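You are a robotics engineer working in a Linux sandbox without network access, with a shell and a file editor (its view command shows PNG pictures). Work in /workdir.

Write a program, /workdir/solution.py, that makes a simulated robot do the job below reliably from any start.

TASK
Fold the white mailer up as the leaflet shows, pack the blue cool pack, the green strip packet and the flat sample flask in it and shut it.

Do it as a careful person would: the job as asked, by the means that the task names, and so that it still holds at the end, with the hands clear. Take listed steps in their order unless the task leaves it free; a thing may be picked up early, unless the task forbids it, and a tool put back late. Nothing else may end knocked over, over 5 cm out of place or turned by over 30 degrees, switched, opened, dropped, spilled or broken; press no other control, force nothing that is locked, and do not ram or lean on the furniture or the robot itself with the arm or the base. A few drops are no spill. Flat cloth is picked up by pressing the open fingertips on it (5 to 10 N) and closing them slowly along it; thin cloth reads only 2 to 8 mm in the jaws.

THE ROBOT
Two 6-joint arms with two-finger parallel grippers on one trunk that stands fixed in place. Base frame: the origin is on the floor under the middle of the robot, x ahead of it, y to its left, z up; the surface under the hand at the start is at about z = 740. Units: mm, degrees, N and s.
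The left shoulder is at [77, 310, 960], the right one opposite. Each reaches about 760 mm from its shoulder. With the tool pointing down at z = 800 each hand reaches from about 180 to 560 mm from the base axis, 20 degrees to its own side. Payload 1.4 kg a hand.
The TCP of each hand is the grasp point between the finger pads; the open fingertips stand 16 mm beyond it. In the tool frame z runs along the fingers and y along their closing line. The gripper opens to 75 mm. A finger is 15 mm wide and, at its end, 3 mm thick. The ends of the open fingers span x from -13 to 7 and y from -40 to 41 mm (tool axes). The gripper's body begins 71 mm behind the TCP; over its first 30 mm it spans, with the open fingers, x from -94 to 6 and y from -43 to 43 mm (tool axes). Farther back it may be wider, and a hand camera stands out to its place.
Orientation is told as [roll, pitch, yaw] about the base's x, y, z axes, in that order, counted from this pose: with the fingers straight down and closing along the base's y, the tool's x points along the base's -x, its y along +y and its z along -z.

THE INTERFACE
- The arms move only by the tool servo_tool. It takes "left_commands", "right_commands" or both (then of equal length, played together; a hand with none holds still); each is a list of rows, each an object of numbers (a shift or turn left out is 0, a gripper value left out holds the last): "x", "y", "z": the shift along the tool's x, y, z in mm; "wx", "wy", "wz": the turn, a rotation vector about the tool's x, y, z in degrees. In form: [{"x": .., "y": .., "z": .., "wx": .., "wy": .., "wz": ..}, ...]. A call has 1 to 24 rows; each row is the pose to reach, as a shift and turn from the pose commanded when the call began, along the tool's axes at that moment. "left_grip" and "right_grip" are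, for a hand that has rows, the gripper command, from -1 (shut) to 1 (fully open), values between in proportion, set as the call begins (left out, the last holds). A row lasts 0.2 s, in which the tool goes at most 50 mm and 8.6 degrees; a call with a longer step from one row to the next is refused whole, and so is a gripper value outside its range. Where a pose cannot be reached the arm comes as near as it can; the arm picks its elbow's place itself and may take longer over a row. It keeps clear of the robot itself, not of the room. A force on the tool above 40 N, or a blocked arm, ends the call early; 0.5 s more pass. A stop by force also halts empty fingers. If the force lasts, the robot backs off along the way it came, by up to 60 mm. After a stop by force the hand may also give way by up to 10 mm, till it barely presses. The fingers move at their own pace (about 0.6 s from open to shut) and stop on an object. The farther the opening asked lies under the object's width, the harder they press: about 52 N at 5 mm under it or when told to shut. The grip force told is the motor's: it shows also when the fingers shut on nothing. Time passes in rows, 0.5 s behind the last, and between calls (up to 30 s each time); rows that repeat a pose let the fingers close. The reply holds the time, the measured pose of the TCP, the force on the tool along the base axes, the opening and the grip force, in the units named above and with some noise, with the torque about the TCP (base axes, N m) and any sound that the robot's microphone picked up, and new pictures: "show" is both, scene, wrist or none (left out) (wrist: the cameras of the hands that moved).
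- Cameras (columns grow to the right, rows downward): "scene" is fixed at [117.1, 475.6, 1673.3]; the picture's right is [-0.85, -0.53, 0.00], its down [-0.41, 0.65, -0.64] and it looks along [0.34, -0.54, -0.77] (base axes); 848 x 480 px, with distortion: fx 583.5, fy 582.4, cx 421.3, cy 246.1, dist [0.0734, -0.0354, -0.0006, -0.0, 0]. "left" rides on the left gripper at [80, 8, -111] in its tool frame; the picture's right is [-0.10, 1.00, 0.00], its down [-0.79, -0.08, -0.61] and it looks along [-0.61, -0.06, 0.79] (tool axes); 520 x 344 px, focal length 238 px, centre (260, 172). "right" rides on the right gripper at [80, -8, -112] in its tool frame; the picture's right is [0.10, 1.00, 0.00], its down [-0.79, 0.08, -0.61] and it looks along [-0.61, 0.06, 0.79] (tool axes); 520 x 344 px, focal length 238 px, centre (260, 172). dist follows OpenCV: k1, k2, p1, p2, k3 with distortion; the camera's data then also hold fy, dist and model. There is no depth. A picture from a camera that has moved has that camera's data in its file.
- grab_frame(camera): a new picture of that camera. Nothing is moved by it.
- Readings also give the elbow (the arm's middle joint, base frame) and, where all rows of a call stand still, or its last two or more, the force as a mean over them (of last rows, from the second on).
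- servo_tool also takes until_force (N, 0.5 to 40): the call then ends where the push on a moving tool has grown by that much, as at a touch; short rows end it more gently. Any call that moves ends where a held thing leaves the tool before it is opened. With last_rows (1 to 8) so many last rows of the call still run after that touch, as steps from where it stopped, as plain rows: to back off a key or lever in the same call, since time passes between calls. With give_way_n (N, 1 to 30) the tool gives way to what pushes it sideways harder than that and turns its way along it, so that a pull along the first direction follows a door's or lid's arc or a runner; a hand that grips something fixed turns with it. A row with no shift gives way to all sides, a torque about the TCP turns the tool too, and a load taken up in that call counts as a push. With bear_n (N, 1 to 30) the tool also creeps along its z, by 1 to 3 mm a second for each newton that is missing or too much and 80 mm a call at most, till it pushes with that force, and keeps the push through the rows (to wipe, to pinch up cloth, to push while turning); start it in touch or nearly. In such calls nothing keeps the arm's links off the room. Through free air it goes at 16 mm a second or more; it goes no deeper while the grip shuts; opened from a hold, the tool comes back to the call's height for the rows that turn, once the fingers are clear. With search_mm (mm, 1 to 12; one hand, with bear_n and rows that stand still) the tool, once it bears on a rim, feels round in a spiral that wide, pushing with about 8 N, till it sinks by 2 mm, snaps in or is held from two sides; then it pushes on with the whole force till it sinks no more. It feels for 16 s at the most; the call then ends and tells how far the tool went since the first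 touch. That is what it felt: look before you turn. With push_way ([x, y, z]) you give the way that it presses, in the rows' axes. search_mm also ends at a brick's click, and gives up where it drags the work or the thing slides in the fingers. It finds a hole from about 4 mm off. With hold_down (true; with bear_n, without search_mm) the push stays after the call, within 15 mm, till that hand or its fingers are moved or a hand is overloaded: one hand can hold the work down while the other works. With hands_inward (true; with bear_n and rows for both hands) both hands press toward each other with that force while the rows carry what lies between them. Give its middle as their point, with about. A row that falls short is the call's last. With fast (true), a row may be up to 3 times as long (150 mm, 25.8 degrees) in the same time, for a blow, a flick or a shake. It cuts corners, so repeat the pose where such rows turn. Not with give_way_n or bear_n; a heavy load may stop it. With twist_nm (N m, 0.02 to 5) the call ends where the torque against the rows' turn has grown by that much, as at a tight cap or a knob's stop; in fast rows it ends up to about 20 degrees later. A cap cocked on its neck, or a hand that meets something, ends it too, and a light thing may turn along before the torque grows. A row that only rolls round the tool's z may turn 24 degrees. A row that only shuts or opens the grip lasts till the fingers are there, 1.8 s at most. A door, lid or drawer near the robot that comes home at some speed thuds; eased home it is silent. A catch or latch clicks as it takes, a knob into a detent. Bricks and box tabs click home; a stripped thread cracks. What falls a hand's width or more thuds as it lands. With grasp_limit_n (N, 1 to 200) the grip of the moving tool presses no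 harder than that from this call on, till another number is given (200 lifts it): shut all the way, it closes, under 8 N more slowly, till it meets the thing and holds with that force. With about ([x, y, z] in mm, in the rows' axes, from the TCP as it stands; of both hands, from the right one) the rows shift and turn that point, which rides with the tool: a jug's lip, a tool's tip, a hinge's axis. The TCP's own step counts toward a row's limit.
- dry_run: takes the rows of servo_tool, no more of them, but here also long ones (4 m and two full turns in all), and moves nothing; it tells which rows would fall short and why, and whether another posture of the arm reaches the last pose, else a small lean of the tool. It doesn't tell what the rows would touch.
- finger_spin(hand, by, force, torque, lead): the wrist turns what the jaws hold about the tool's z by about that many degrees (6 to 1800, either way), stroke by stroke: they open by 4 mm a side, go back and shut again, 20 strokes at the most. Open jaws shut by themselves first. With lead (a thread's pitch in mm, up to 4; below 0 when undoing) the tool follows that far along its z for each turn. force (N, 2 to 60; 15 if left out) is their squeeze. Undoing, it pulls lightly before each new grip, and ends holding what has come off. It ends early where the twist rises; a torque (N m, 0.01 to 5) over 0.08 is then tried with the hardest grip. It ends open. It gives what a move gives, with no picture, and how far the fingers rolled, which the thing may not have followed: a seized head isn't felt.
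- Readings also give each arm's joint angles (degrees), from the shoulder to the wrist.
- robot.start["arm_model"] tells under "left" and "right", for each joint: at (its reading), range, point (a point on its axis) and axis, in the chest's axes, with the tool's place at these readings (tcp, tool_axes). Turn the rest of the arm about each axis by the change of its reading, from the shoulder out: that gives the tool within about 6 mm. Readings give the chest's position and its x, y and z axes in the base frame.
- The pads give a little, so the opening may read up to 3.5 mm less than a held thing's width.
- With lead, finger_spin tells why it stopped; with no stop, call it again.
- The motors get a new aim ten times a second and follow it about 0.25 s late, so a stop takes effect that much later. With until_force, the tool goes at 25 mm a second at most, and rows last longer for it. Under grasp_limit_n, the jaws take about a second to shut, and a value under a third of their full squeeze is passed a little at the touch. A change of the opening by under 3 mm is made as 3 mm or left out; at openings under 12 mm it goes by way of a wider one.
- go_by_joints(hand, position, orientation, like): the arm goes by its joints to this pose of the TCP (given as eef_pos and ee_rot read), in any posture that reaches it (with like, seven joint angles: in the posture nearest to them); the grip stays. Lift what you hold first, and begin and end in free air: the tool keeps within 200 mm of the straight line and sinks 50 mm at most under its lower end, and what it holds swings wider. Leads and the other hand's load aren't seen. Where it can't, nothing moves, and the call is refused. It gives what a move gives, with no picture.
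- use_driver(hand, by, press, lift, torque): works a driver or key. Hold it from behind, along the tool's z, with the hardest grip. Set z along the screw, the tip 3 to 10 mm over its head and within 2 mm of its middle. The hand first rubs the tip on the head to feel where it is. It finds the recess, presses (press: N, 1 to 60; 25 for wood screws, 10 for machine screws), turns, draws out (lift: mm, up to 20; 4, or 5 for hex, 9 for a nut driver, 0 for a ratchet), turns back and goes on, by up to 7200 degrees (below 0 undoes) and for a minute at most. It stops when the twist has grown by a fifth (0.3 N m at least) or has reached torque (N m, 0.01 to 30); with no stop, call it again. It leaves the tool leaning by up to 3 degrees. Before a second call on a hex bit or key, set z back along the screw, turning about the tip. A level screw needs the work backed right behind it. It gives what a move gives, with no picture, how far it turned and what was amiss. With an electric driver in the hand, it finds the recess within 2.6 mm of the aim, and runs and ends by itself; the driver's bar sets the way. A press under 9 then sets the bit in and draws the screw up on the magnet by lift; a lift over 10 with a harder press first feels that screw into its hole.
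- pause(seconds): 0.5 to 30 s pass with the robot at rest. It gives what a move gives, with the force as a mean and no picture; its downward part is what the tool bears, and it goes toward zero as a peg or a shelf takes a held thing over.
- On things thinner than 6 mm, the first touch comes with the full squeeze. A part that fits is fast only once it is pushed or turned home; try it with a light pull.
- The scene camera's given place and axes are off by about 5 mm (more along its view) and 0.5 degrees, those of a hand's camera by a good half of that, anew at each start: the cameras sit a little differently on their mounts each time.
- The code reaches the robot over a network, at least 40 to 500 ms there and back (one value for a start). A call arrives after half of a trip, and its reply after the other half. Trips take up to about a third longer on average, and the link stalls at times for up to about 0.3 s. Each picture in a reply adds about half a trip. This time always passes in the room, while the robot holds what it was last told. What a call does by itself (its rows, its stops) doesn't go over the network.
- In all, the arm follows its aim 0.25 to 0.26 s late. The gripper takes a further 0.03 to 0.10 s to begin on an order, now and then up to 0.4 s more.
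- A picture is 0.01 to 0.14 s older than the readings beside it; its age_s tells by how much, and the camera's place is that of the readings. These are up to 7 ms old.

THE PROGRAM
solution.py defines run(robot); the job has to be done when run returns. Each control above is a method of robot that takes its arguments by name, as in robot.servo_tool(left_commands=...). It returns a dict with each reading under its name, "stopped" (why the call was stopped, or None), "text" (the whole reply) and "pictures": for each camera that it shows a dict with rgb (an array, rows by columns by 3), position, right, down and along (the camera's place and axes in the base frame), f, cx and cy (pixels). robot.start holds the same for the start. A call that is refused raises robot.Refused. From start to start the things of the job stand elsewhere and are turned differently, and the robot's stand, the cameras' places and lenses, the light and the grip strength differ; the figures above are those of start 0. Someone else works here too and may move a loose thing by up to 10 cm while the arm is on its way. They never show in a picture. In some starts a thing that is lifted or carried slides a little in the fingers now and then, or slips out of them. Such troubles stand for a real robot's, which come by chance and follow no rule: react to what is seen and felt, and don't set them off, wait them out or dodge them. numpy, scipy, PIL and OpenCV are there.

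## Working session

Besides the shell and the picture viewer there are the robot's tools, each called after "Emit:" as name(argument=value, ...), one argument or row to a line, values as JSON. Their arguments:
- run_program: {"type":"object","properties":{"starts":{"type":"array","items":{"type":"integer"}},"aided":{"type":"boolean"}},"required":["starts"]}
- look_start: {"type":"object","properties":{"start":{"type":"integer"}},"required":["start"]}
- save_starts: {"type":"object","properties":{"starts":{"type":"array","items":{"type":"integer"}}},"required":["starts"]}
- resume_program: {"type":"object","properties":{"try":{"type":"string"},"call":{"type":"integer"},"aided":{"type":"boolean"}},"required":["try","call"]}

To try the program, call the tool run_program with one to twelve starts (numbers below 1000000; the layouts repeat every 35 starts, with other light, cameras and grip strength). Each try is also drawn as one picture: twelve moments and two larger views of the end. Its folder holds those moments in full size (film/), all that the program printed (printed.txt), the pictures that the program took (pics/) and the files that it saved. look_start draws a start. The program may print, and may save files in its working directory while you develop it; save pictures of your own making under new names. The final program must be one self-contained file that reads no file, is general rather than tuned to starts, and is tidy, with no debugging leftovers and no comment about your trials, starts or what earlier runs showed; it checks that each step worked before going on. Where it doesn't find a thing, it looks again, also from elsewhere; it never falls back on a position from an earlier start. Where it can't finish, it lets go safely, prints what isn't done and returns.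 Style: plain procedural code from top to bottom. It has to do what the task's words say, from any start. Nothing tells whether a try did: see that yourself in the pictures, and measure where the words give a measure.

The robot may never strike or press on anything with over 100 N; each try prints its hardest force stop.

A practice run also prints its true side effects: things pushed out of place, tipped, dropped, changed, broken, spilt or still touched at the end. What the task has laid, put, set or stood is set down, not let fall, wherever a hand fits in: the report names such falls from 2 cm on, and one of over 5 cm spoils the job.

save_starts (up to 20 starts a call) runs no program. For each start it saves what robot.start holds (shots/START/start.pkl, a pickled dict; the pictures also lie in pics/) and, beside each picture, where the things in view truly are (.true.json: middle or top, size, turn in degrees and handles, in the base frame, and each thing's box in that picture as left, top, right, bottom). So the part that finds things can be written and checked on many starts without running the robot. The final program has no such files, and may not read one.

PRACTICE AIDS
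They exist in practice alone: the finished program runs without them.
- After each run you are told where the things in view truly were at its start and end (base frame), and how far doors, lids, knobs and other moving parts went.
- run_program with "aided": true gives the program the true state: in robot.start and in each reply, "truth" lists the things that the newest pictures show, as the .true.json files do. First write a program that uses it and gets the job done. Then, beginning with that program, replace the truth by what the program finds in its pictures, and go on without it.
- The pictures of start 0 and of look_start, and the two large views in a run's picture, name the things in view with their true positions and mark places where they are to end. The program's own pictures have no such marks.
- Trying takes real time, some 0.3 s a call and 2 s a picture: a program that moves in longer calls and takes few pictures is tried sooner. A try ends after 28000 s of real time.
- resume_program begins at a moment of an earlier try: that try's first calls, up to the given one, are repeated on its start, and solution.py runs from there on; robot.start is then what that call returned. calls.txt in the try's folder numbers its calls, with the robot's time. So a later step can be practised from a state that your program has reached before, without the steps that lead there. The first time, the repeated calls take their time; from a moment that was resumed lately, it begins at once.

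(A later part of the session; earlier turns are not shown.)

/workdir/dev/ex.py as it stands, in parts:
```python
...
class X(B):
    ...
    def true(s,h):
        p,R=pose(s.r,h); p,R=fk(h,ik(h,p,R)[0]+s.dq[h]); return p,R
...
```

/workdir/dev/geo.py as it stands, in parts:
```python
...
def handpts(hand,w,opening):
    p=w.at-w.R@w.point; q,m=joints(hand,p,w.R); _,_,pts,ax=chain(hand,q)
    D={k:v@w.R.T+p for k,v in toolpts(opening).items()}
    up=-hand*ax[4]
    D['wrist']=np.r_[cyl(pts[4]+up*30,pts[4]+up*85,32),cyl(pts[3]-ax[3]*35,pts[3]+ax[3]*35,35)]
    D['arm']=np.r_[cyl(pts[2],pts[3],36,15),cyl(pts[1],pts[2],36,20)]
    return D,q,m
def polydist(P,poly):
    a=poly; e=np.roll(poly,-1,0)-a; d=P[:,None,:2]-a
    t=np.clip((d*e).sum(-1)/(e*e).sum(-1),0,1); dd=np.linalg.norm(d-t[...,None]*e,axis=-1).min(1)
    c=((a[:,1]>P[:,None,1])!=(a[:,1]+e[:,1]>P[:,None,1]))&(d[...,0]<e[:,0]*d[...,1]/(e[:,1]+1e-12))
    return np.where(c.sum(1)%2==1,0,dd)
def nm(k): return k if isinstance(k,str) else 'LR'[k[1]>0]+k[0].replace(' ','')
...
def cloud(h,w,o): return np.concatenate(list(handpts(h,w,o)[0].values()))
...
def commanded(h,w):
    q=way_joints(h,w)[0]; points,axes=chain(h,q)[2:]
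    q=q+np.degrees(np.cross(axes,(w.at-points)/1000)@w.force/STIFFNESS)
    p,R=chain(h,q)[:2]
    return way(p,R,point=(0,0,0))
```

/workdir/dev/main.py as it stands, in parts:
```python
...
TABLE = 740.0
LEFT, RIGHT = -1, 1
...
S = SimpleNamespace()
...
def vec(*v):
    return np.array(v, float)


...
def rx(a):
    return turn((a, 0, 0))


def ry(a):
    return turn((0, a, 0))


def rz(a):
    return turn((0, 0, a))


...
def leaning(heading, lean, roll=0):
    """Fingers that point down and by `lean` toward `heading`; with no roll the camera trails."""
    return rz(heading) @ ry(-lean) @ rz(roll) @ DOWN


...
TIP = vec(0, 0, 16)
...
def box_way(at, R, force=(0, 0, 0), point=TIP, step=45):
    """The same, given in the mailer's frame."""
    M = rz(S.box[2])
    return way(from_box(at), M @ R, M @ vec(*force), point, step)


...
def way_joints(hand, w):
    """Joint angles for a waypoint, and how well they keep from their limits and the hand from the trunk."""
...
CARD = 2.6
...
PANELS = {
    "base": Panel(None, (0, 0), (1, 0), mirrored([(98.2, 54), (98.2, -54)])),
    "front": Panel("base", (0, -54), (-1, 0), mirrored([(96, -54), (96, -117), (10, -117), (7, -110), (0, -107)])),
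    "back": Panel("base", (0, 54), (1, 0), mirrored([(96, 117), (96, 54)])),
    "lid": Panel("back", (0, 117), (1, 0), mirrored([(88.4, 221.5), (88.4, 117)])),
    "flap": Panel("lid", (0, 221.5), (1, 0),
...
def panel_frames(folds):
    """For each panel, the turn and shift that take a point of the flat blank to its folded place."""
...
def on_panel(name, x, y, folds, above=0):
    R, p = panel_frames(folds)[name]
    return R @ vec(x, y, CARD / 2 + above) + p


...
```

```bash
cd /workdir/dev; cat geo.py x4.py x5.py tr.py mont.py; cat ../runs/025_start27/log.txt | tail -60
```

```text
from main import *
from scipy.spatial import cKDTree
np.set_printoptions(precision=1,suppress=True,linewidth=170)
def boxpts(lo,hi,d=7):
    g=[np.linspace(a,b,max(2,int((b-a)/d)+1)) for a,b in zip(lo,hi)]
    P=np.stack(np.meshgrid(*g,indexing='ij'),-1).reshape(-1,3)
    return P[(np.isclose(P,lo)|np.isclose(P,hi)).any(1)]
def cyl(a,b,r,d=9):
    a,b=vec(*a),vec(*b); z=unit(b-a); x=unit(np.cross(z,(.3,.5,.8))); y=np.cross(z,x)
    return np.array([a+(b-a)*t+r*(x*cos(k)+y*sin(k)) for t in np.linspace(0,1,int(np.linalg.norm(b-a)/d)+2) for k in np.arange(0,360,20)])
def finger(s,w):
    P=[]
    for z in np.r_[np.arange(16,-50,-3),-51,-56,-60]:
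        xf=np.interp(-z,[-16,-8,28,42,50,60],[-8,-14,-45,-70,-94,-94]); t=np.interp(-z,[-16,12,52],[2,5.6,23])
        for x in np.linspace(7,xf,int((7-xf)/4)+2):
            for y in ((0,t) if xf<x<7 and z>-59 else np.linspace(0,t,int(t/4)+2)): P.append((x,s*(w/2+y),z))
    return np.array(P)
_H={}
def toolpts(w):
    w=round(w)
    if w not in _H: _H[w]={'f+':finger(1,w),'f-':finger(-1,w),'body':np.r_[boxpts((-88,-43,-101),(8,43,-60)),cyl((-44,0,-100),(-44,0,-195),31),boxpts((-95,-22,-125),(-75,22,-95))],
      'cam':np.r_[boxpts((-14,-6,-128),(78,6,-116)),boxpts((70,-22,-138),(104,22,-104))]}
    return _H[w]
def handpts(hand,w,opening):
    p=w.at-w.R@w.point; q,m=joints(hand,p,w.R); _,_,pts,ax=chain(hand,q)
    D={k:v@w.R.T+p for k,v in toolpts(opening).items()}
    up=-hand*ax[4]
    D['wrist']=np.r_[cyl(pts[4]+up*30,pts[4]+up*85,32),cyl(pts[3]-ax[3]*35,pts[3]+ax[3]*35,35)]
    D['arm']=np.r_[cyl(pts[2],pts[3],36,15),cyl(pts[1],pts[2],36,20)]
    return D,q,m
def polydist(P,poly):
    a=poly; e=np.roll(poly,-1,0)-a; d=P[:,None,:2]-a
    t=np.clip((d*e).sum(-1)/(e*e).sum(-1),0,1); dd=np.linalg.norm(d-t[...,None]*e,axis=-1).min(1)
    c=((a[:,1]>P[:,None,1])!=(a[:,1]+e[:,1]>P[:,None,1]))&(d[...,0]<e[:,0]*d[...,1]/(e[:,1]+1e-12))
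    return np.where(c.sum(1)%2==1,0,dd)
def nm(k): return k if isinstance(k,str) else 'LR'[k[1]>0]+k[0].replace(' ','')
def check(hands,folds,tag='',near=12,quiet=False):
    """hands: {hand:(way,opening)}"""
    F=panel_frames(folds); out=tag; clouds={}; worst=99
    for h,(w,o) in hands.items():
        D,q,m=handpts(h,w,o); clouds[h]=np.concatenate(list(D.values())); worst=min(worst,m)
        out+=f' | {"LR"[h>0]} m={m:.0f}'+(f' q={np.round(q).astype(int)}' if m<6 else '')
        for part,P in D.items():
            if P[:,2].min()-TABLE<near and part[0]!='f': out+=f' {part}/table={P[:,2].min()-TABLE:.0f}'
            if part!='arm':
                d=np.linalg.norm(np.maximum(0,np.c_[P[:,0]-160,np.abs(P[:,2]-821)-41]),axis=1).min()
                if d<25: out+=f' {part}/plank={d:.0f}'
            B=(P-vec(S.box[0],S.box[1],TABLE))@rz(S.box[2])
            for k,(R,p) in F.items():
                L=(B-p)@R; L=L[np.abs(L[:,2]-1.3)<near+2]
                if not len(L) or (part[0]=='f' and abs(R[2,2]-1)<1e-3 and abs(p[2])<.1): continue
                d=np.hypot(polydist(L,PANELS[k].outline),np.maximum(0,np.abs(L[:,2]-1.3)-1.3)).min()
                if d<near: out+=f' {part}/{nm(k)}={d:.0f}'
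    if len(clouds)==2:
        d=cKDTree(clouds[1]).query(clouds[-1])[0].min(); out+=f' | hands={d:.0f}'
    if not quiet: print(out)
    return worst
def draw(hands,folds,views=((0,90),(0,15)),size=330,scale=.62,centre=(0,20,60)):
    ims=[]; F=panel_frames(folds)
    for az,el in views:
        V=np.array([[cos(az),sin(az),0],[-sin(az)*sin(el),cos(az)*sin(el),cos(el)],[sin(az)*cos(el),-cos(az)*cos(el),sin(el)]])
        im=np.full((size,size,3),255,np.uint8); pr=lambda P:(((P-vec(*centre))@V.T)[:,:2]*(scale,-scale)+size/2).astype(np.int32)
        for h,(w,o) in hands.items():
            for part,P in handpts(h,w,o)[0].items():
                col={'f':(0,0,200) if h<0 else (200,0,0),'c':(0,160,0)}.get(part[0],(170,170,170))
                for u,v in pr((P-vec(S.box[0],S.box[1],TABLE))@rz(S.box[2])):
                    if 0<=u<size and 0<=v<size: im[v,u]=col
        for k,(R,p) in F.items():
            o=PANELS[k].outline; cv2.polylines(im,[pr(np.c_[o,np.full(len(o),1.3)]@R.T+p)],True,(0,0,0),1)
        ims.append(im)
    return np.concatenate(ims,0)
def clear(h,w,o,foldlist,other=None):
    """(joint margin, clearance to folded panels/table/plank, distance to other cloud)"""
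    D,q,m=handpts(h,w,o); c=99
    if m<-5: return m,0,0
    P=np.concatenate([v for k,v in D.items()]); B=(P-vec(S.box[0],S.box[1],TABLE))@rz(S.box[2])
    c=min(c,min(v[:,2].min() for k,v in D.items() if k[0]!='f')-TABLE)
    N=np.concatenate([v for k,v in D.items() if k!='arm']); c=min(c,np.linalg.norm(np.maximum(0,np.c_[N[:,0]-160,np.abs(N[:,2]-821)-41]),axis=1).min())
    for folds in foldlist:
        for k,(R,p) in panel_frames(folds).items():
            if k in folds.get('skip',()) or (abs(R[2,2]-1)<1e-3 and abs(p[2])<.1): continue
            L=(B-p)@R; o_=PANELS[k].outline; L=L[(np.abs(L[:,2]-1.3)<min(c,40)+2)&(L[:,:2]>o_.min(0)-c).all(1)&(L[:,:2]<o_.max(0)+c).all(1)]
            if len(L): c=min(c,np.hypot(polydist(L,o_),np.maximum(0,np.abs(L[:,2]-1.3)-1.3)).min())
    return m,c,(cKDTree(other).query(P[::3])[0].min() if other is not None else 99)
def cloud(h,w,o): return np.concatenate(list(handpts(h,w,o)[0].values()))
def tilt(ax,ay,roll):
    """fingers down, tip leading by ax toward +X and ay toward +Y; camera toward the heading `roll`"""
    return attitude((np.tan(np.radians(ax)),np.tan(np.radians(ay)),-1),(cos(roll),sin(roll),0))
def commanded(h,w):
    q=way_joints(h,w)[0]; points,axes=chain(h,q)[2:]
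    q=q+np.degrees(np.cross(axes,(w.at-points)/1000)@w.force/STIFFNESS)
    p,R=chain(h,q)[:2]
    return way(p,R,point=(0,0,0))
def pad_of(R, heading, opening):
    """The tip of the finger whose pad faces a heading."""
    return vec(0, -opening / 2 * np.sign(R[:, 1] @ (cos(heading), sin(heading), 0)), 16)


def landing(w, height=60):
    """From above down to a waypoint, whose force comes only after the touch."""
    return [raised(w, height, 70), raised(w, 10, 30), raised(w, -1, 12), w._replace(step=20)]


def prise(hand, name, x, y, heading, roll, top, squeeze=9, press=17):
    """Lifts a flat panel: one fingertip stands behind its hinge, the other grips its edge, and the hand tips over."""
    axis, inward = vec(*PANELS[name].axis, 0), vec(cos(heading), sin(heading), 0)
    R = leaning(heading, 3, roll)
    foot = vec(x, y, CARD) + inward * 69
    move({hand: landing(box_way(foot, R, (0, 0, -press), pad_of(R, heading + 180, 75)))}, {hand: 75})
    move({}, {hand: 0}, grasp_limit_n=squeeze)
    heel = pad_of(R, heading + 180, width(hand))
    for ts in ((5, 10), (15,), (20,), (25,), (top,)):
        move({hand: [box_way(foot, turn(axis * t) @ R, (0, 0, -press), heel, step=12) for t in ts]})
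    move({hand: [raised(S.aim[hand], 0), raised(S.aim[hand], 60)]}, {hand: 75}, grasp_limit_n=200)


def sweep_back(t, rs):
    T = (3, 45, 70, 90, 110, 125, 155)
    r = np.interp(t, T, (190, 190, *rs, 55))
    x = np.interp(t, T, (-60, -60, -55, -50, -40, -30, -30))
    R = leaning(np.interp(t, T, (0, 0, -10, -25, -30, -30, -30)), np.interp(t, T, (55, 50, 45, 40, 35, 30, 30)), 90)
    at = on_panel('back', x, 54 + r, {'back': t}, -np.interp(t, (30, 90), (22, 6)))
    return box_way(at, R, rx(t) @ vec(0, 0, np.interp(t, (3, 15, 150), (0, 290, 400)) / r), step=30)


def sweep_front(t):
    at = on_panel('front', 15, -54 - np.interp(t, (20, 60), (54, 50)), {'front': t}, -4)
    return box_way(at, leaning(100, np.interp(t, (20, 90, 150), (52, 50, 35)), -90), rx(-t) @ vec(0, 0, np.interp(t, (20, 45, 150), (0, 5.5, 7.5))), step=15)


def run(robot):
    setup(robot)
    D.verbose = False
    survey()
    S.edge = 230
    move({h: [home(h)] for h in NAME})
    slide_to(vec(415, 5, -42), list(PANELS))
    if DRY: S.box = vec(415, 5, -42)
    save('slid')
    D.verbose = True
    rs = [(185, 150, 110, 80), (190, 190, 150, 100)][START // 35 % 2]
    move({RIGHT: [home(RIGHT)]})
    prise(LEFT, 'front', -30, -117, 90, -90, 32, *[(12, 20), (15, 22)][START // 35 % 2])
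    save('front1')
    if not DRY and tfolds()['front'] < 2: return
    R = leaning(90, 55, -90)
    pad = pad_of(R, 90, 25)
    move({LEFT: landing(box_way((0, -22, CARD), leaning(-30, 42, 70), (0, 0, -13))), RIGHT: landing(box_way((25, -126, 1), R, (0, 0, -2), pad))}, {LEFT: 0, RIGHT: 25})
    move({RIGHT: [box_way((25, -114, 1), R, (0, 2, -3), pad, 12)]})
    move({RIGHT: [box_way((25, -102, 1), R, (0, 4, -1), pad, 12)]})
    for ts in ((15, 30), (42, 55)):
        move({RIGHT: [box_way(on_panel('front', 25, -102, {'front': t}, -2), R, rx(-t) @ vec(0, 1, 5), pad, 15) for t in ts]})
    move({RIGHT: [box_way((25, -105, 25), R, point=pad), box_way((25, -140, 45), R, point=pad), box_way((25, -140, 80), leaning(90, 30, -90))], LEFT: [raised(S.aim[LEFT], 0), raised(S.aim[LEFT], 80)]})
    save('front2a')
    press = box_way((20, -98, CARD), leaning(90, 15, -90), step=12)
    under = box_way((-60, 244, 22), leaning(0, 55, 90))
    beside = box_way((-135, 244, 30), leaning(0, 55, 90))
    move({LEFT: [raised(S.aim[LEFT], 40), raised(beside, 70, 70), beside]}, {LEFT: 0})
    move({RIGHT: landing(pushing(press, 0, 0, -7))}, {RIGHT: 0})
    scene()
    move({LEFT: [under]})
    hold = box_way((-30, -5, CARD), leaning(90, 38, 90), step=12)
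    move({RIGHT: [raised(press, 0), raised(press, 50, 30)] + landing(pushing(hold, 0, 0, -13), 50)})
    scene()
    save('under')
    if not DRY and tfolds()['back'] < 3: return
    for ts in ((20, 30, 45), (58, 70, 80, 90), (100, 110, 118)):
        move({LEFT: [sweep_back(t, rs) for t in ts]})
    scene()
    move({LEFT: [pushing(sweep_back(120, rs), 0, -2, -5)]})
    move({RIGHT: [raised(hold, 0), box_way((-10, -90, 85), leaning(90, 42, 70)), box_way((80, -150, 90), leaning(90, 15, 60))]})
    for ts in ((130, 140), (150,), (158,)):
        move({LEFT: [pushing(sweep_back(t, rs), 0, -1, -6.5) for t in ts]})
    scene()
    move({LEFT: [pushing(sweep_back(t, rs), 0, 0, -3) for t in (140, 120)] + [raised(sweep_back(t, rs), 0) for t in (100, 80)] + [box_way((-220, 100, 150), leaning(0, 30, 90))]})
    scene()
    save('back2')
    hold = box_way((-50, 0, CARD), leaning(0, 30, 0), step=12)
    land = box_way((15, -128, 0), sweep_front(20).R if False else leaning(100, 52, -90), step=12)
    move({LEFT: [box_way((-220, -40, 120), leaning(0, 30, 0), step=70), *landing(pushing(hold, 0, 0, -14), 80)], RIGHT: landing(raised(land, 3))})
    for ts in ((20,), (30, 45, 60), (75, 90), (105, 120)):
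        move({RIGHT: [sweep_front(t) for t in ts]})
    scene()
    move({RIGHT: [pushing(sweep_front(122), 0, 3, -7)]})
    move({LEFT: [raised(hold, 0), box_way((-110, 0, 100), leaning(0, 30, 0))]})
    for ts in ((132, 142), (150,), (158,)):
        move({RIGHT: [pushing(sweep_front(t), 0, 1, -8) for t in ts]})
    move({RIGHT: [pushing(sweep_front(t), 0, 0, -3) for t in (140, 120)] + [raised(sweep_front(t), 0) for t in (100, 80)] + [box_way((15, -150, 90), leaning(100, 30, -90))]})
    scene()
    save('front2')

def sweep_back(t):
    T = (3, 45, 70, 90, 105, 120, 160)
    r = np.interp(t, T, (190, 190, 180, 130, 90, 62, 60))
    x = np.interp(t, T, (-60, -60, -55, -45, -35, -30, -30))
    R = leaning(np.interp(t, T, (0, 0, -10, -30, -40, -45, -45)), np.interp(t, T, (55, 50, 45, 42, 40, 40, 40)), 90)
    at = on_panel('back', x, 54 + r, {'back': t}, -np.interp(t, (30, 90), (22, 5)))
    return box_way(at, R, rx(t) @ vec(0, 0, np.interp(t, (3, 15, 120, 135), (0, 290, 300, 550)) / r), step=30)


def sweep_front(t):
    at = on_panel('front', 20, -54 - 50, {'front': t}, -4)
    return box_way(at, leaning(100, np.interp(t, (20, 90, 150), (55, 50, 35)), -90), rx(-t) @ vec(0, 0, np.interp(t, (10, 25), (0, 6))), step=15)


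def run(robot):
    setup(robot, ('023_start27', 44))
    press = box_way((20, -98, CARD), leaning(90, 15, -90), (0, 0, -7))
    under = box_way((-60, 244, 22), leaning(0, 55, 90))
    beside = box_way((-135, 244, 30), leaning(0, 55, 90))
    move({LEFT: [raised(S.aim[LEFT], 40), raised(beside, 70, 70), beside], RIGHT: landing(press)}, {LEFT: 0, RIGHT: 0})
    move({LEFT: [under]})
    hold = box_way((-30, -16, CARD), leaning(90, 48, 90), (0, 0, -14))
    move({RIGHT: [raised(press, 0), raised(press, 50, 30)] + landing(hold, 50)})
    for ts in ((20, 30, 45, 58, 70, 80, 90), (100, 110, 120, 130, 140, 150)):
        move({LEFT: [sweep_back(t) for t in ts]})
    move({LEFT: [pushing(sweep_back(152), 0, -2.5, -12)]})
    move({RIGHT: [raised(hold, 0), raised(hold, 8), box_way((-30, -100, 45), leaning(90, 55, 90)), box_way((30, -190, 70), leaning(90, 35, 70))]})
    for t, f in ((155, 12), (160, 14), (165, 17), (170, 21)):
        move({LEFT: [pushing(sweep_back(t), 0, -2, -f)]})
    scene()
    move({LEFT: [raised(sweep_back(t), 0) for t in (155, 140, 120, 100, 80)] + [box_way((-220, 100, 150), leaning(0, 30, 90))]})
    scene()
    save('back2')
    hold = box_way((-20, -20, CARD), leaning(-10, 35, 0), (0, 0, -14))
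    R = leaning(95, 55, -90)
    pad = pad_of(R, 90, 25)
    move({LEFT: [box_way((-220, -40, 120), leaning(0, 30, 0), step=70), *landing(hold, 80)], RIGHT: landing(box_way((15, -128, 2), R, point=pad))}, {RIGHT: 25})
    move({RIGHT: [box_way((15, -100, 3), R, (0, 3, 0), pad, 12)]})
    for ts in ((25, 40, 55), (70, 85), (100, 110)):
        move({RIGHT: [box_way(on_panel('front', 15, -98, {'front': t}, -2), R, rx(-t) @ vec(0, 1, 6.5), pad, 15) for t in ts]}, {RIGHT: 25 if ts[0] < 60 else 0})
        pad = pad if ts[0] < 20 else TIP
    move({RIGHT: [raised(sweep_front(t), 0) for t in (90, 70, 45)], LEFT: [raised(hold, 0)]})
    hold = box_way((-40, 14, CARD), leaning(-10, 30, 0), (0, 0, -15))
    move({LEFT: [raised(S.aim[LEFT], 15)] + landing(hold, 15)})
    for ts in ((60, 75, 90), (105, 120), (135, 148)):
        move({RIGHT: [sweep_front(t) for t in ts]})
    for t, f in ((155, 12), (160, 14), (165, 17), (170, 21)):
        move({RIGHT: [pushing(sweep_front(t), 0, 3, -f)]})
    scene()
    move({RIGHT: [raised(sweep_front(t), 0) for t in (155, 140, 120, 100, 80)] + [box_way((15, -150, 90), leaning(100, 30, -90))]})
    move({LEFT: [raised(hold, 0), raised(hold, 90)]})
    scene()
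    save('front2')
import json,pickle,numpy as np
def truth(i):
    T={}
    for c in ('scene','left','right'):
        for t in json.load(open(f'/workdir/shots/{i}/pics/000_{c}.true.json'))['things']:
            T.setdefault(t['name'],t)
    return T
def start(i): return pickle.load(open(f'/workdir/shots/{i}/start.pkl','rb'))
import sys, cv2, numpy as np
def mont(files, cols, out, scale=1.0, labels=None, crop=None):
    ims=[]
    for i,f in enumerate(files):
        im=cv2.imread(f) if isinstance(f,str) else f.copy()
        if crop: im=im[crop[1]:crop[3],crop[0]:crop[2]]
        im=cv2.resize(im,None,fx=scale,fy=scale,interpolation=cv2.INTER_AREA if scale<1 else cv2.INTER_CUBIC)
        if labels: cv2.putText(im,str(labels[i]),(4,18),0,0.6,(0,0,255),2)
        ims.append(im)
    h=max(i.shape[0] for i in ims); w=max(i.shape[1] for i in ims)
    rows=(len(ims)+cols-1)//cols
    M=np.zeros((rows*h,cols*w,3),np.uint8)
    for i,im in enumerate(ims):
        M[(i//cols)*h:(i//cols)*h+im.shape[0],(i%cols)*w:(i%cols)*w+im.shape[1]]=im
    cv2.imwrite(out,M)
[45 60s] L aim[-135  244   30] tip[-139  239   32] F[0 0 1] w0 R aim[ 20 -98   3] tip[  20 -103    0] F[ 0  1 10] w0 | box 404 -6 -46 tilt9 F=9
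[46 61s] L aim[-60 244  22] tip[-60 248  27] F[-2 -1  1] w0 | box 405 -6 -46 tilt9 F=9
[47 65s] R aim[-30 -16   3] tip[-30 -19   0] F[-2 -2 17] w0 | box 407 -6 -47 F=13 B=8 Lid=6
[48 69s] L aim[-45  59 131] tip[-45  54 131] F[-1  1  0] w0 | box 408 -8 -49 F=13 B=89 Lid=8
[49 71s] L aim[-30   4  36] tip[-32   2  46] F[-3  8 14] w0 | box 408 -8 -49 F=13 B=140 Lid=-16 Tk=-8 lbe=-9
[50 72s] L aim[-30   3  34] tip[-31   6  35] F[-1  6 16] w0 | box 408 -8 -49 F=13 B=143 Lid=-21 Tk=-7 lbe=-17
[51 74s] R aim[  30 -190   70] tip[  29 -190   69] F[-1  0 -1] w0 | box 408 -8 -49 F=13 B=147 Lid=-6 lbe=-24 rbe=-24
[52 74s] L aim[-30   2  31] tip[-32   3  30] F[-1  4 13] w0 | box 408 -8 -49 F=13 B=148 Lid=-6 lbe=-27 rbe=-27
[53 75s] L aim[-30  -1  27] tip[-32   1  28] F[-3  4 19] w0 | box 408 -8 -49 F=13 B=150 Lid=-6 lbe=-31 rbe=-31
[54 76s] L aim[-30  -3  22] tip[-34   0  24] F[-3  6 22] w0 | box 408 -8 -49 F=13 B=152 Lid=-6 lbe=-36 rbe=-36
[55 77s] L aim[-30  -4  17] tip[-37  -3  18] F[-3  6 28] w0 | box 408 -8 -49 F=13 B=154 Lid=-6 lbe=-44 rbe=-44
[56 77s] SCENE  box 408 -8 -49 F=13 B=154 Lid=-6 lbe=-45 rbe=-45
[57 80s] L aim[-220  100  150] tip[-221  100  148] F[1 1 0] w0 | box 401 -13 -47 F=13 B=154 Lid=-6 lbe=-23 rbe=-45
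[58 80s] SCENE  box 401 -13 -47 F=13 B=87 Lid=-6 lbe=-23 rbe=-45
[58 80s] SAVE back2 real 76s box 401 -13 -47 F=13 B=87 Lid=-6 lbe=-23 rbe=-45
[59 84s] L aim[-20 -20   3] tip[-23 -23   2] F[-4  0 21] w0 R aim[  14 -121   12] tip[  16 -120   14] F[0 0 1] w25 | box 401 -13 -47 F=13 B=87 Lid=-6 lbe=-23 rbe=-23
[60 85s] R aim[ 14 -93  13] tip[ 17 -88  17] F[ 0 -2  0] w25 | box 401 -13 -46 F=26 B=86 Lid=-6 lbe=-23 rbe=-23
[61 87s] R aim[ 14 -74  46] tip[ 24 -74  37] F[ 1 -2 -8] w26 | box 407 -11 -43 tilt1 F=45 B=85 Lid=-6 lbe=-23 rbe=-23
[62 88s] R aim[ 15 -60  45] tip[ 27 -72  26] F[  3 -10   2] w3 | box 416 -3 -41 F=41 B=83 Lid=-6 lbe=-23 rbe=-23
[63 89s] R aim[ 15 -41  43] tip[ 26 -58  25] F[  5 -14   6] w3 | box 424 9 -40 F=40 B=82 Lid=-6 lbe=-23 rbe=-23
[64 91s] L aim[-20 -20   3] tip[-10 -23  11] F[-3  0  4] w0 R aim[ 20 -92  34] tip[ 35 -89  31] F[2 3 0] w3 | box 408 -17 -37 tilt4 F=34 B=81 Lid=-6 lbe=-23 rbe=-23
[65 92s] L aim[-40  14   3] tip[-39   4   5] F[-1 -2 21] w0 | box 398 -10 -34 tilt6 F=30 B=79 Lid=-11 lbe=-23 rbe=-22
[66 94s] R aim[ 20 -58  51] tip[ 28 -72  33] F[ 2 -8  0] w3 | box 406 -1 -34 tilt2 F=43 B=75 Lid=-7 lbe=-23 rbe=-18
[67 96s] R aim[ 20 -32  47] tip[ 28 -55  30] F[  2 -14   7] w3 | box 414 9 -32 F=53 B=74 Lid=-7 lbe=-23 rbe=-18
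[68 97s] R aim[ 20 -14  31] tip[ 28 -39  31] F[  2 -19  21] w3 | box 422 18 -31 F=59 B=74 Lid=-7 lbe=-23 rbe=-18
[69 98s] R aim[ 20 -10  26] tip[ 28 -41  26] F[  4 -22  32] w3 | box 422 18 -31 F=59 B=74 Lid=-7 lbe=-23 rbe=-18
[70 99s] R aim[20 -8 22] tip[ 29 -39  32] F[-1 -1  2] w3 | box 423 19 -31 F=59 B=75 Lid=-7 lbe=-23 rbe=-18 STOP stopped in row 1 (right hand): the force on the tool passed its limit at 44 N (t
[71 101s] R aim[20 -7 18] tip[23  7 23] F[ 2 -5 18] w3 | box 460 63 -33 F=48 B=75 Lid=-7 lbe=-23 rbe=-18
[72 102s] R aim[20 -5 14] tip[22  5 18] F[ 3 -8 26] w3 | box 460 64 -33 F=48 B=75 Lid=-7 lbe=-23 rbe=-18
[73 102s] SCENE  box 460 64 -33 F=48 B=75 Lid=-7 lbe=-18 rbe=-18
[74 104s] R aim[  15 -150   90] tip[  27 -133   96] F[ 0  4 -2] w3 | box 363 -58 -38 tilt35 F=22 B=40 Lid=-6 lO=3 rbe=-13
[75 105s] L aim[-40  14  93] tip[ -4  28 158] F[0 0 0] w0 | box 361 -61 -38 tilt34 F=24 B=56 Lid=-6 lO=2 rbe=-13
[76 105s] SCENE  box 361 -61 -38 tilt34 F=24 B=56 Lid=-6 lO=2 rbe=-13
[76 105s] SAVE front2 real 216s box 361 -61 -38 tilt34 F=24 B=56 Lid=-6 lO=2 rbe=-13
```

View /workdir/start0/pics/000_scene.png

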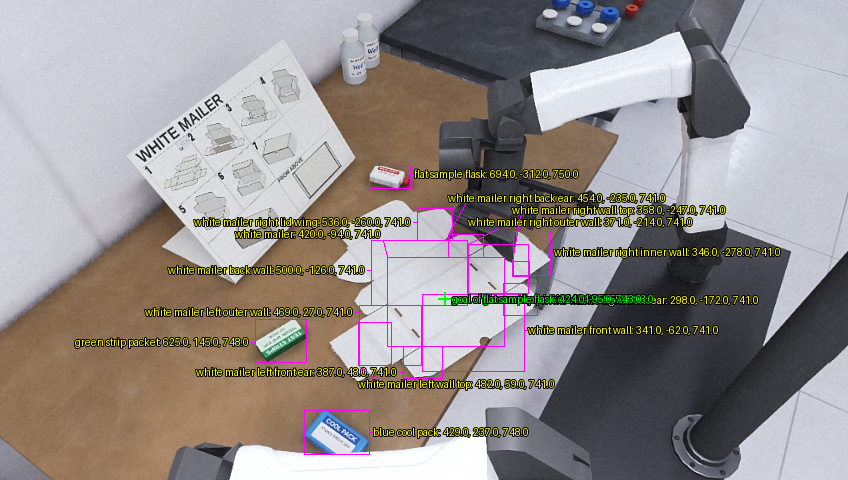

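```bash
cd /workdir; ls runs/025_start27 runs/025_start27/pics runs/025_start27/film; cat runs/025_start27/printed.txt | head -30; python -c "
import json
d=json.load(open('shots/27/pics/000_scene.true.json'))
for t in d['things']: print(t)
"; ls *.png dev/*.png
```

```text
runs/025_start27:
calls.txt
film
film.png
log.txt
pics
printed.txt
solution.py
st

runs/025_start27/film:
00_56s.png
01_65s.png
02_71s.png
03_76s.png
04_77s.png
05_80s.png
06_91s.png
07_96s.png
08_102s.png
09_102s.png
10_105s.png
11_105s.png

runs/025_start27/pics:
070_scene.json
070_scene.png
072_scene.json
072_scene.png
091_scene.json
091_scene.png
094_scene.json
094_scene.png
{'name': 'white mailer', 'centre': [361.0, 37.0, 741.0], 'size': [196.0, 108.0, 3.0], 'yaw': -91.0, 'tilt': 0, 'foot_top_z': [740.0, 743.0], 'box': [457, 210, 533, 279]}
{'name': 'blue cool pack', 'centre': [421.0, 439.0, 748.0], 'size': [95.0, 52.0, 17.0], 'yaw': 39.0, 'tilt': 0, 'foot_top_z': [740.0, 757.0], 'box': [370, 355, 429, 394]}
{'name': 'white mailer inside', 'top': [365.0, 37.0, 743.0], 'size': [152.0, 81.0], 'yaw': -91.0}
{'name': 'green strip packet', 'centre': [592.0, 240.0, 748.0], 'size': [80.0, 40.0, 17.0], 'yaw': -155.0, 'tilt': 0, 'foot_top_z': [740.0, 757.0], 'box': [339, 264, 380, 285]}
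{'name': 'flat sample flask', 'centre': [461.0, -242.0, 750.0], 'size': [90.0, 42.0, 20.0], 'yaw': 96.0, 'tilt': 0, 'foot_top_z': [740.0, 760.0], 'box': [479, 147, 501, 173]}
{'name': 'white mailer left inner wall', 'centre': [364.0, 236.0, 741.0], 'handles': [[364.0, 260.0, 741.0]], 'moves': 'turns', 'axis': [1.0, -0.01, 0.0], 'pivot': [363.0, 205.0, 741.0], 'now': 0.0, 'shut_open': [90.0, 0.0], 'box': [438, 287, 496, 324]}
{'name': 'white mailer right outer wall', 'centre': [359.0, -93.0, 741.0], 'moves': 'turns', 'axis': [-1.0, 0.01, 0.0], 'pivot': [360.0, -61.0, 741.0], 'now': -0.0, 'shut_open': [90.0, 0.0], 'box': [486, 193, 540, 221]}
{'name': 'white mailer right front ear', 'centre': [275.0, -80.0, 741.0], 'handles': [[279.0, -99.0, 741.0]], 'moves': 'turns', 'axis': [-1.0, 0.01, 0.0], 'pivot': [273.0, -56.0, 741.0], 'now': -0.0, 'shut_open': [90.0, 0.0], 'box': [534, 209, 561, 228]}
{'name': 'white mailer right wall top', 'centre': [359.0, -128.0, 741.0], 'moves': 'turns', 'axis': [-1.0, 0.01, 0.0], 'pivot': [359.0, -124.0, 741.0], 'now': 0.0, 'shut_open': [90.0, 0.0], 'box': [495, 192, 539, 204]}
{'name': 'white mailer left wall top', 'centre': [363.0, 202.0, 741.0], 'moves': 'turns', 'axis': [1.0, -0.01, 0.0], 'pivot': [363.0, 199.0, 741.0], 'now': 0.0, 'shut_open': [90.0, 0.0], 'box': [447, 286, 497, 301]}
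{'name': 'white mailer right inner wall', 'centre': [358.0, -162.0, 741.0], 'handles': [[358.0, -185.0, 741.0]], 'moves': 'turns', 'axis': [-1.0, 0.01, 0.0], 'pivot': [359.0, -131.0, 741.0], 'now': 0.0, 'shut_open': [90.0, 0.0], 'box': [496, 179, 544, 202]}
{'name': 'white mailer left outer wall', 'centre': [363.0, 167.0, 741.0], 'moves': 'turns', 'axis': [1.0, -0.01, 0.0], 'pivot': [362.0, 136.0, 741.0], 'now': -0.0, 'shut_open': [90.0, 0.0], 'box': [446, 265, 508, 301]}
{'name': 'white mailer right back ear', 'centre': [443.0, -83.0, 741.0], 'handles': [[439.0, -101.0, 741.0]], 'moves': 'turns', 'axis': [-1.0, 0.01, 0.0], 'pivot': [446.0, -59.0, 741.0], 'now': 0.0, 'shut_open': [90.0, 0.0], 'box': [481, 196, 490, 210]}
{'name': 'white mailer front wall', 'centre': [276.0, 38.0, 741.0], 'moves': 'turns', 'axis': [0.01, 1.0, 0.0], 'pivot': [307.0, 38.0, 741.0], 'now': 0.0, 'shut_open': [90.0, 0.0], 'box': [508, 222, 560, 287]}
{'name': 'white mailer left front ear', 'centre': [278.0, 157.0, 741.0], 'handles': [[282.0, 175.0, 741.0]], 'moves': 'turns', 'axis': [1.0, -0.01, 0.0], 'pivot': [276.0, 133.0, 741.0], 'now': -0.0, 'shut_open': [90.0, 0.0], 'box': [503, 278, 537, 301]}
{'name': 'white mailer left back ear', 'centre': [447.0, 155.0, 741.0], 'handles': [[443.0, 173.0, 741.0]], 'moves': 'turns', 'axis': [1.0, -0.01, 0.0], 'pivot': [448.0, 131.0, 741.0], 'now': 0.0, 'shut_open': [90.0, 0.0], 'box': [427, 257, 456, 279]}
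dev/z.png
dev/z2.pngls: cannot access '*.png': No such file or directory
```

```bash
cd /workdir/dev
cat > srch.py <<'E'
from geo import *
import itertools
S.box=vec(415,5,-42)
def scored(h,w,o,folds,other=None,skip=()):
    """margin, clearance (tip may touch), name of the nearest"""
    q,m=way_joints(h,w); m=min(m,84-q[3]+3)
    if m<0: return m,0,'reach'
    D=handpts(h,w,o)[0]; P=np.concatenate([v[::2] if k[0]=='f' else v[::3] for k,v in D.items()])
    bonus=np.maximum(0,15-.3*np.linalg.norm(P-w.at,axis=1))
    B=(P-vec(S.box[0],S.box[1],TABLE))@rz(S.box[2]); best=(min(40,(B[:,2]+bonus).min()),'table')
    for k,(R,p) in panel_frames(folds).items():
        if k in skip or (abs(R[2,2]-1)<1e-3 and abs(p[2])<.1): continue
        L=(B-p)@R; o_=PANELS[k].outline; c=best[0]; n=(np.abs(L[:,2]-1.3)<c+2)&(L[:,:2]>o_.min(0)-c).all(1)&(L[:,:2]<o_.max(0)+c).all(1)
        if n.any(): best=min(best,((np.hypot(polydist(L[n],o_),np.maximum(0,np.abs(L[n,2]-1.3)-1.3))+bonus[n]).min(),nm(k)))
    if other is not None: best=min(best,(other.query(P,distance_upper_bound=60)[0].min()-15,'hand'))
    return m,best[0],best[1]
def search(h,steps,o=0,H=range(-90,91,15),Ln=(0,15,30,45,60),Ro=range(-180,180,30),top=6,other=None,point=TIP):
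    """steps: (tip, folds); one attitude for all"""
    out=[]
    for hd,ln,ro in itertools.product(H,Ln,Ro):
        if ln==0 and hd!=H[0]: continue
        ws=[box_way(t,leaning(hd,ln,ro),point=point) for t,f in steps]
        if min(way_joints(h,w)[1] for w in ws)<3: continue
        r=[]
        for w,(t,f) in zip(ws,steps):
            r.append(scored(h,w,o,f,other))
            if len(out)>=top and min(r[-1][0]*2,r[-1][1])<out[top-1][0]: break
        else:
            out.append((min(min(m*2,c) for m,c,n in r),(hd,ln,ro),' '.join(f'{m:.0f}/{c:.0f}{n}' for m,c,n in r))); out.sort(reverse=True)
    for x in out[:top]: print(f'  {x[0]:.0f}',x[1],x[2])
def show(h,items,o=0,other=None):
    print(' '.join('%.0f/%.0f%s'%scored(h,w,o,f,other) for w,f in items))
def tree(h,w,o=0): return cKDTree(np.r_[cloud(h,w._replace(force=np.zeros(3)),o),cloud(h,commanded(h,w),o)])
E
cat > g5.py <<'E'
from srch import *
F={'front':86,'back':86,'lid':-6}
for s in (-1,1):
    for n in ('front ear','back ear'): F[n,s]=-23
def ear(n,s,e,r=36,z=30):
    f=dict(F); f[n,s]=e; k=1 if n=='back ear' else -1
    return on_panel((n,s),s*(95+r),k*(54+z),f,-8),f
for box in ((415,5,-42),(415,0,-90),(380,0,-90)):
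    S.box=vec(*box)
    for n in ('back ear','front ear'):
        print(box,n); search(LEFT,[ear(n,-1,e) for e in (-35,10,50,85,112)],top=4)
E
time python g5.py
```

```text
(415, 5, -42) back ear
  4 (15, 45, -120) 3/8Lbackear 8/9Lbackear 7/14Lbackear 7/15Lfrontear 10/4Lfrontear
  4 (45, 60, 30) 13/4Lwing 6/7table 5/8table 6/9table 7/9table
  4 (30, 45, 90) 15/4Lwing 10/9Lbackear 11/12Lbackear 8/16Lbackear 8/6Lwing
  4 (-15, 45, -60) 21/4Lwing 16/9Lbackear 16/12Lbackear 19/8Lwing 23/8Lwing
(415, 5, -42) front ear
  9 (-15, 45, -30) 9/9Lfrontear 11/9Lfrontear 16/17Lfrontear 22/14Lfrontear 24/11Lfrontear
  8 (-30, 45, -30) 10/8Lfrontear 11/9Lfrontear 16/15Lfrontear 23/17Lfrontear 28/13Lfrontear
  8 (-15, 60, -30) 6/8table 6/10table 7/12table 11/13table 14/13table
  8 (-30, 60, -30) 6/8table 6/9Lfrontear 10/12table 15/13table 19/10Lwing
(415, 0, -90) back ear
  9 (30, 60, 90) 41/9Lbackear 40/9Lbackear 41/13Lbackear 38/16Lbackear 38/19Lbackear
  9 (45, 60, 90) 41/10Lbackear 38/9Lbackear 33/11Lbackear 29/14Lbackear 28/17Lbackear
  9 (0, 45, -180) 24/9Lbackear 26/12Lbackear 25/14table 21/15table 17/10Lwing
  9 (15, 60, -60) 8/9Lbackear 6/9Lbackear 8/10Lbackear 13/15Lbackear 17/17Lfrontear
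(415, 0, -90) front ear
  10 (45, 45, 120) 12/10Lfrontear 17/18Lfrontear 23/16Lfrontear 21/14Lfrontear 18/11Lfrontear
  9 (30, 45, 150) 9/9Lfrontear 13/14table 12/16Lfrontear 8/14Lfrontear 5/14Lfrontear
  9 (30, 45, 120) 14/9Lfrontear 22/15Lfrontear 30/18Lfrontear 35/15Lfrontear 35/13Lfrontear
  9 (15, 45, 120) 17/9Lfrontear 26/11Lfrontear 34/19Lfrontear 38/16Lfrontear 38/14Lfrontear
(380, 0, -90) back ear
  9 (30, 60, 90) 42/9Lbackear 38/9Lbackear 30/13Lbackear 26/16Lbackear 26/19Lbackear
  9 (45, 60, 90) 35/10Lbackear 31/9Lbackear 26/11Lbackear 22/14Lbackear 21/17Lbackear
  9 (0, 45, -180) 24/9Lbackear 26/12Lbackear 24/14table 20/15table 16/10Lwing
  9 (15, 60, -60) 9/9Lbackear 7/9Lbackear 10/10Lbackear 15/15Lbackear 19/17Lfrontear
(380, 0, -90) front ear
  9 (30, 45, 120) 6/9Lfrontear 14/15Lfrontear 19/18Lfrontear 23/15Lfrontear 23/13Lfrontear
  9 (15, 45, 120) 8/9Lfrontear 14/11Lfrontear 22/19Lfrontear 26/16Lfrontear 27/14Lfrontear
  9 (30, 30, 120) 11/9Lfrontear 20/13Lfrontear 25/18Lfrontear 29/14Lfrontear 29/13Lfrontear
  9 (0, 45, 120) 12/9Lfrontear 20/10Lfrontear 28/17Lfrontear 33/18Lfrontear 33/13Lwing
real	0m57.922s
user	0m57.761s
sys	0m0.151s
```

```bash
cd /workdir/dev; cat > g6.py <<'E'
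from srch import *
exec(open('common.py').read())
F={'back':86,'lid':-6}
for s in (-1,1): F['back ear',s]=-23
def sweep_front(t,x=25):
    at = on_panel('front', x, -54 - 50, {'front': t}, -4)
    return box_way(at, leaning(100, np.interp(t, (20, 110, 150), (55, 50, 35)), -90), rx(-t) @ vec(0, 0, 6))
for hold in (box_way((-40,18,CARD),leaning(5,28,0),(0,0,-15)),box_way((-40,14,CARD),leaning(-10,30,0),(0,0,-15)),box_way((-25,15,CARD),leaning(0,35,0),(0,0,-15)),box_way((-25,15,CARD),leaning(0,40,60),(0,0,-15)),box_way((-25,15,CARD),leaning(0,45,90),(0,0,-15))):
    T=tree(LEFT,hold)
    print('hold');show(LEFT,[(hold,{**F,'front':t}) for t in (30,90,110,120,132)]); show(RIGHT,[(sweep_front(t),{**F,'front':t}) for t in (30,90,110,120,132,150)],other=T)
print('pinch'); F['front']=87
for s in (-1,1): F['front ear',s]=-23
for box in ((415,5,-42),(415,0,-65),(415,0,-90),(380,0,-90)):
    S.box=vec(*box)
    for h in (-1,1):
        w=box_way((h*35,-55,35),leaning(90+90*h,35,0)); print(box,h,way_joints(h,w)[0],'%.0f/%.0f%s'%scored(h,w,3,F,skip=('front',)), '%.0f/%.0f%s'%scored(h,w,45,F,skip=()))
S.box=vec(415,0,-90)
T=tree(RIGHT,box_way((35,-55,35),leaning(180,35,0),(0,0,-8)),3)
def side(u,z,lean,cone,w,y=0,inner=1):
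    R=ry(-lean)@leaning(90,cone,0)
    return box_way((-u,y,z),R,point=vec(0,np.sign(R[0,1])*w/2*inner,16))
G=dict(F); 
for n in ('front ear','back ear'): G[n,-1]=88; G[n,1]=50
for o,ti,a in ((5,0,(205,4,55,5,0,-20)),(45,0,(172,70,55,10,0)),(85,0,(112,100,50,20,0)),(90,60,(57,87,45,25,0)),(90,60,(57,87,45,25,62)),(90,90,(51,68,27,30,56)),(90,120,(57,45,13,32,45)),(90,150,(72,30,4,32,29)),(90,180,(90,26,0,32,10))):
    f={**G,('outer',-1):o,('top',-1):ti/2,('inner',-1):ti/2}; w=side(*a); print(a,way_joints(LEFT,w)[0],'%.0f/%.0f%s'%scored(LEFT,w,a[4],f,T,skip=[(n,-1) for n in ('outer','top','inner')]))
E
time python g6.py
```

```text
hold
31/0lid 31/0lid 31/0lid 31/0lid 31/0lid
15/7front 25/14front 29/14front 32/14front 36/14front 40/9hand
hold
38/0Lwing 38/0Lwing 38/0Lwing 38/0Lwing 38/0Lwing
15/7front 25/14front 29/14front 32/14front 36/14front 40/12hand
hold
34/1lid 34/1lid 34/1lid 34/1lid 34/1lid
15/7front 25/14front 29/14front 32/14front 36/14front 40/8hand
hold
27/0Lwing 27/0Lwing 27/0Lwing 27/0Lwing 27/0Lwing
15/7front 25/14front 29/14front 32/14front 36/14front 40/15front
hold
28/0Lbackear 28/0Lbackear 28/0Lbackear 28/0Lbackear 28/0Lbackear
15/7front 25/14front 29/14front 32/14front 36/14front 40/15front
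pinch
(415, 5, -42) -1 [ 47.9  27.9 122.3  -5.1  93.4   4.8] 16/27Lfrontear 16/19front
(415, 5, -42) 1 [  26.3   52.    75.4   67.1   57.8 -116. ] 2/27Rfrontear 2/19front
(415, 0, -65) -1 [ 41.3  26.2 124.8  -3.6  76.7 -19.8] 32/27Lfrontear 32/19front
(415, 0, -65) 1 [ 27.7  38.4 100.   39.7  55.  -86.7] 31/27Rfrontear 31/19front
(415, 0, -90) -1 [ 33.2  29.  117.9  12.2  61.3 -51.4] 52/27Lfrontear 52/19front
(415, 0, -90) 1 [ 33.2  29.  117.9  12.2  61.3 -51.4] 52/27Rfrontear 52/19front
(380, 0, -90) -1 [ 36.6  24.1 126.2   7.1  62.6 -47.9] 41/27Lfrontear 41/19front
(380, 0, -90) 1 [ 36.6  24.1 126.2   7.1  62.6 -47.9] 41/27Rfrontear 41/19front
(205, 4, 55, 5, 0, -20) [ -8.9  50.5 107.1  26.4  34.9  -8.4] 33/13table
(172, 70, 55, 10, 0) [ -4.   36.7 113.2  18.3  35.2   7.4] 33/40table
(112, 100, 50, 20, 0) [  7.7  22.5 128.1  -6.4  48.1  31.2] 35/38Lwing
(57, 87, 45, 25, 0) [ 19.6  23.  130.5 -17.2  62.5  41.3] 32/14Lwing
(57, 87, 45, 25, 62) [ 16.   26.2 132.7 -21.2  60.   38.3] 32/1Lfrontear
(51, 68, 27, 30, 56) [ 25.2  22.7 130.  -11.5  81.8  35.5] 29/2Lfrontear
(57, 45, 13, 32, 45) [ 31.5  25.3 125.2  -4.3  96.5  33.2] 28/3Lfrontear
(72, 30, 4, 32, 29) [ 34.2  28.5 121.1   1.3 104.4  31.6] 28/6Lfrontear
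(90, 26, 0, 32, 10) [ 34.7  29.4 120.    3.4 107.6  30.5] 28/3Lfrontear
real	0m2.058s
user	0m2.028s
sys	0m0.100s
```

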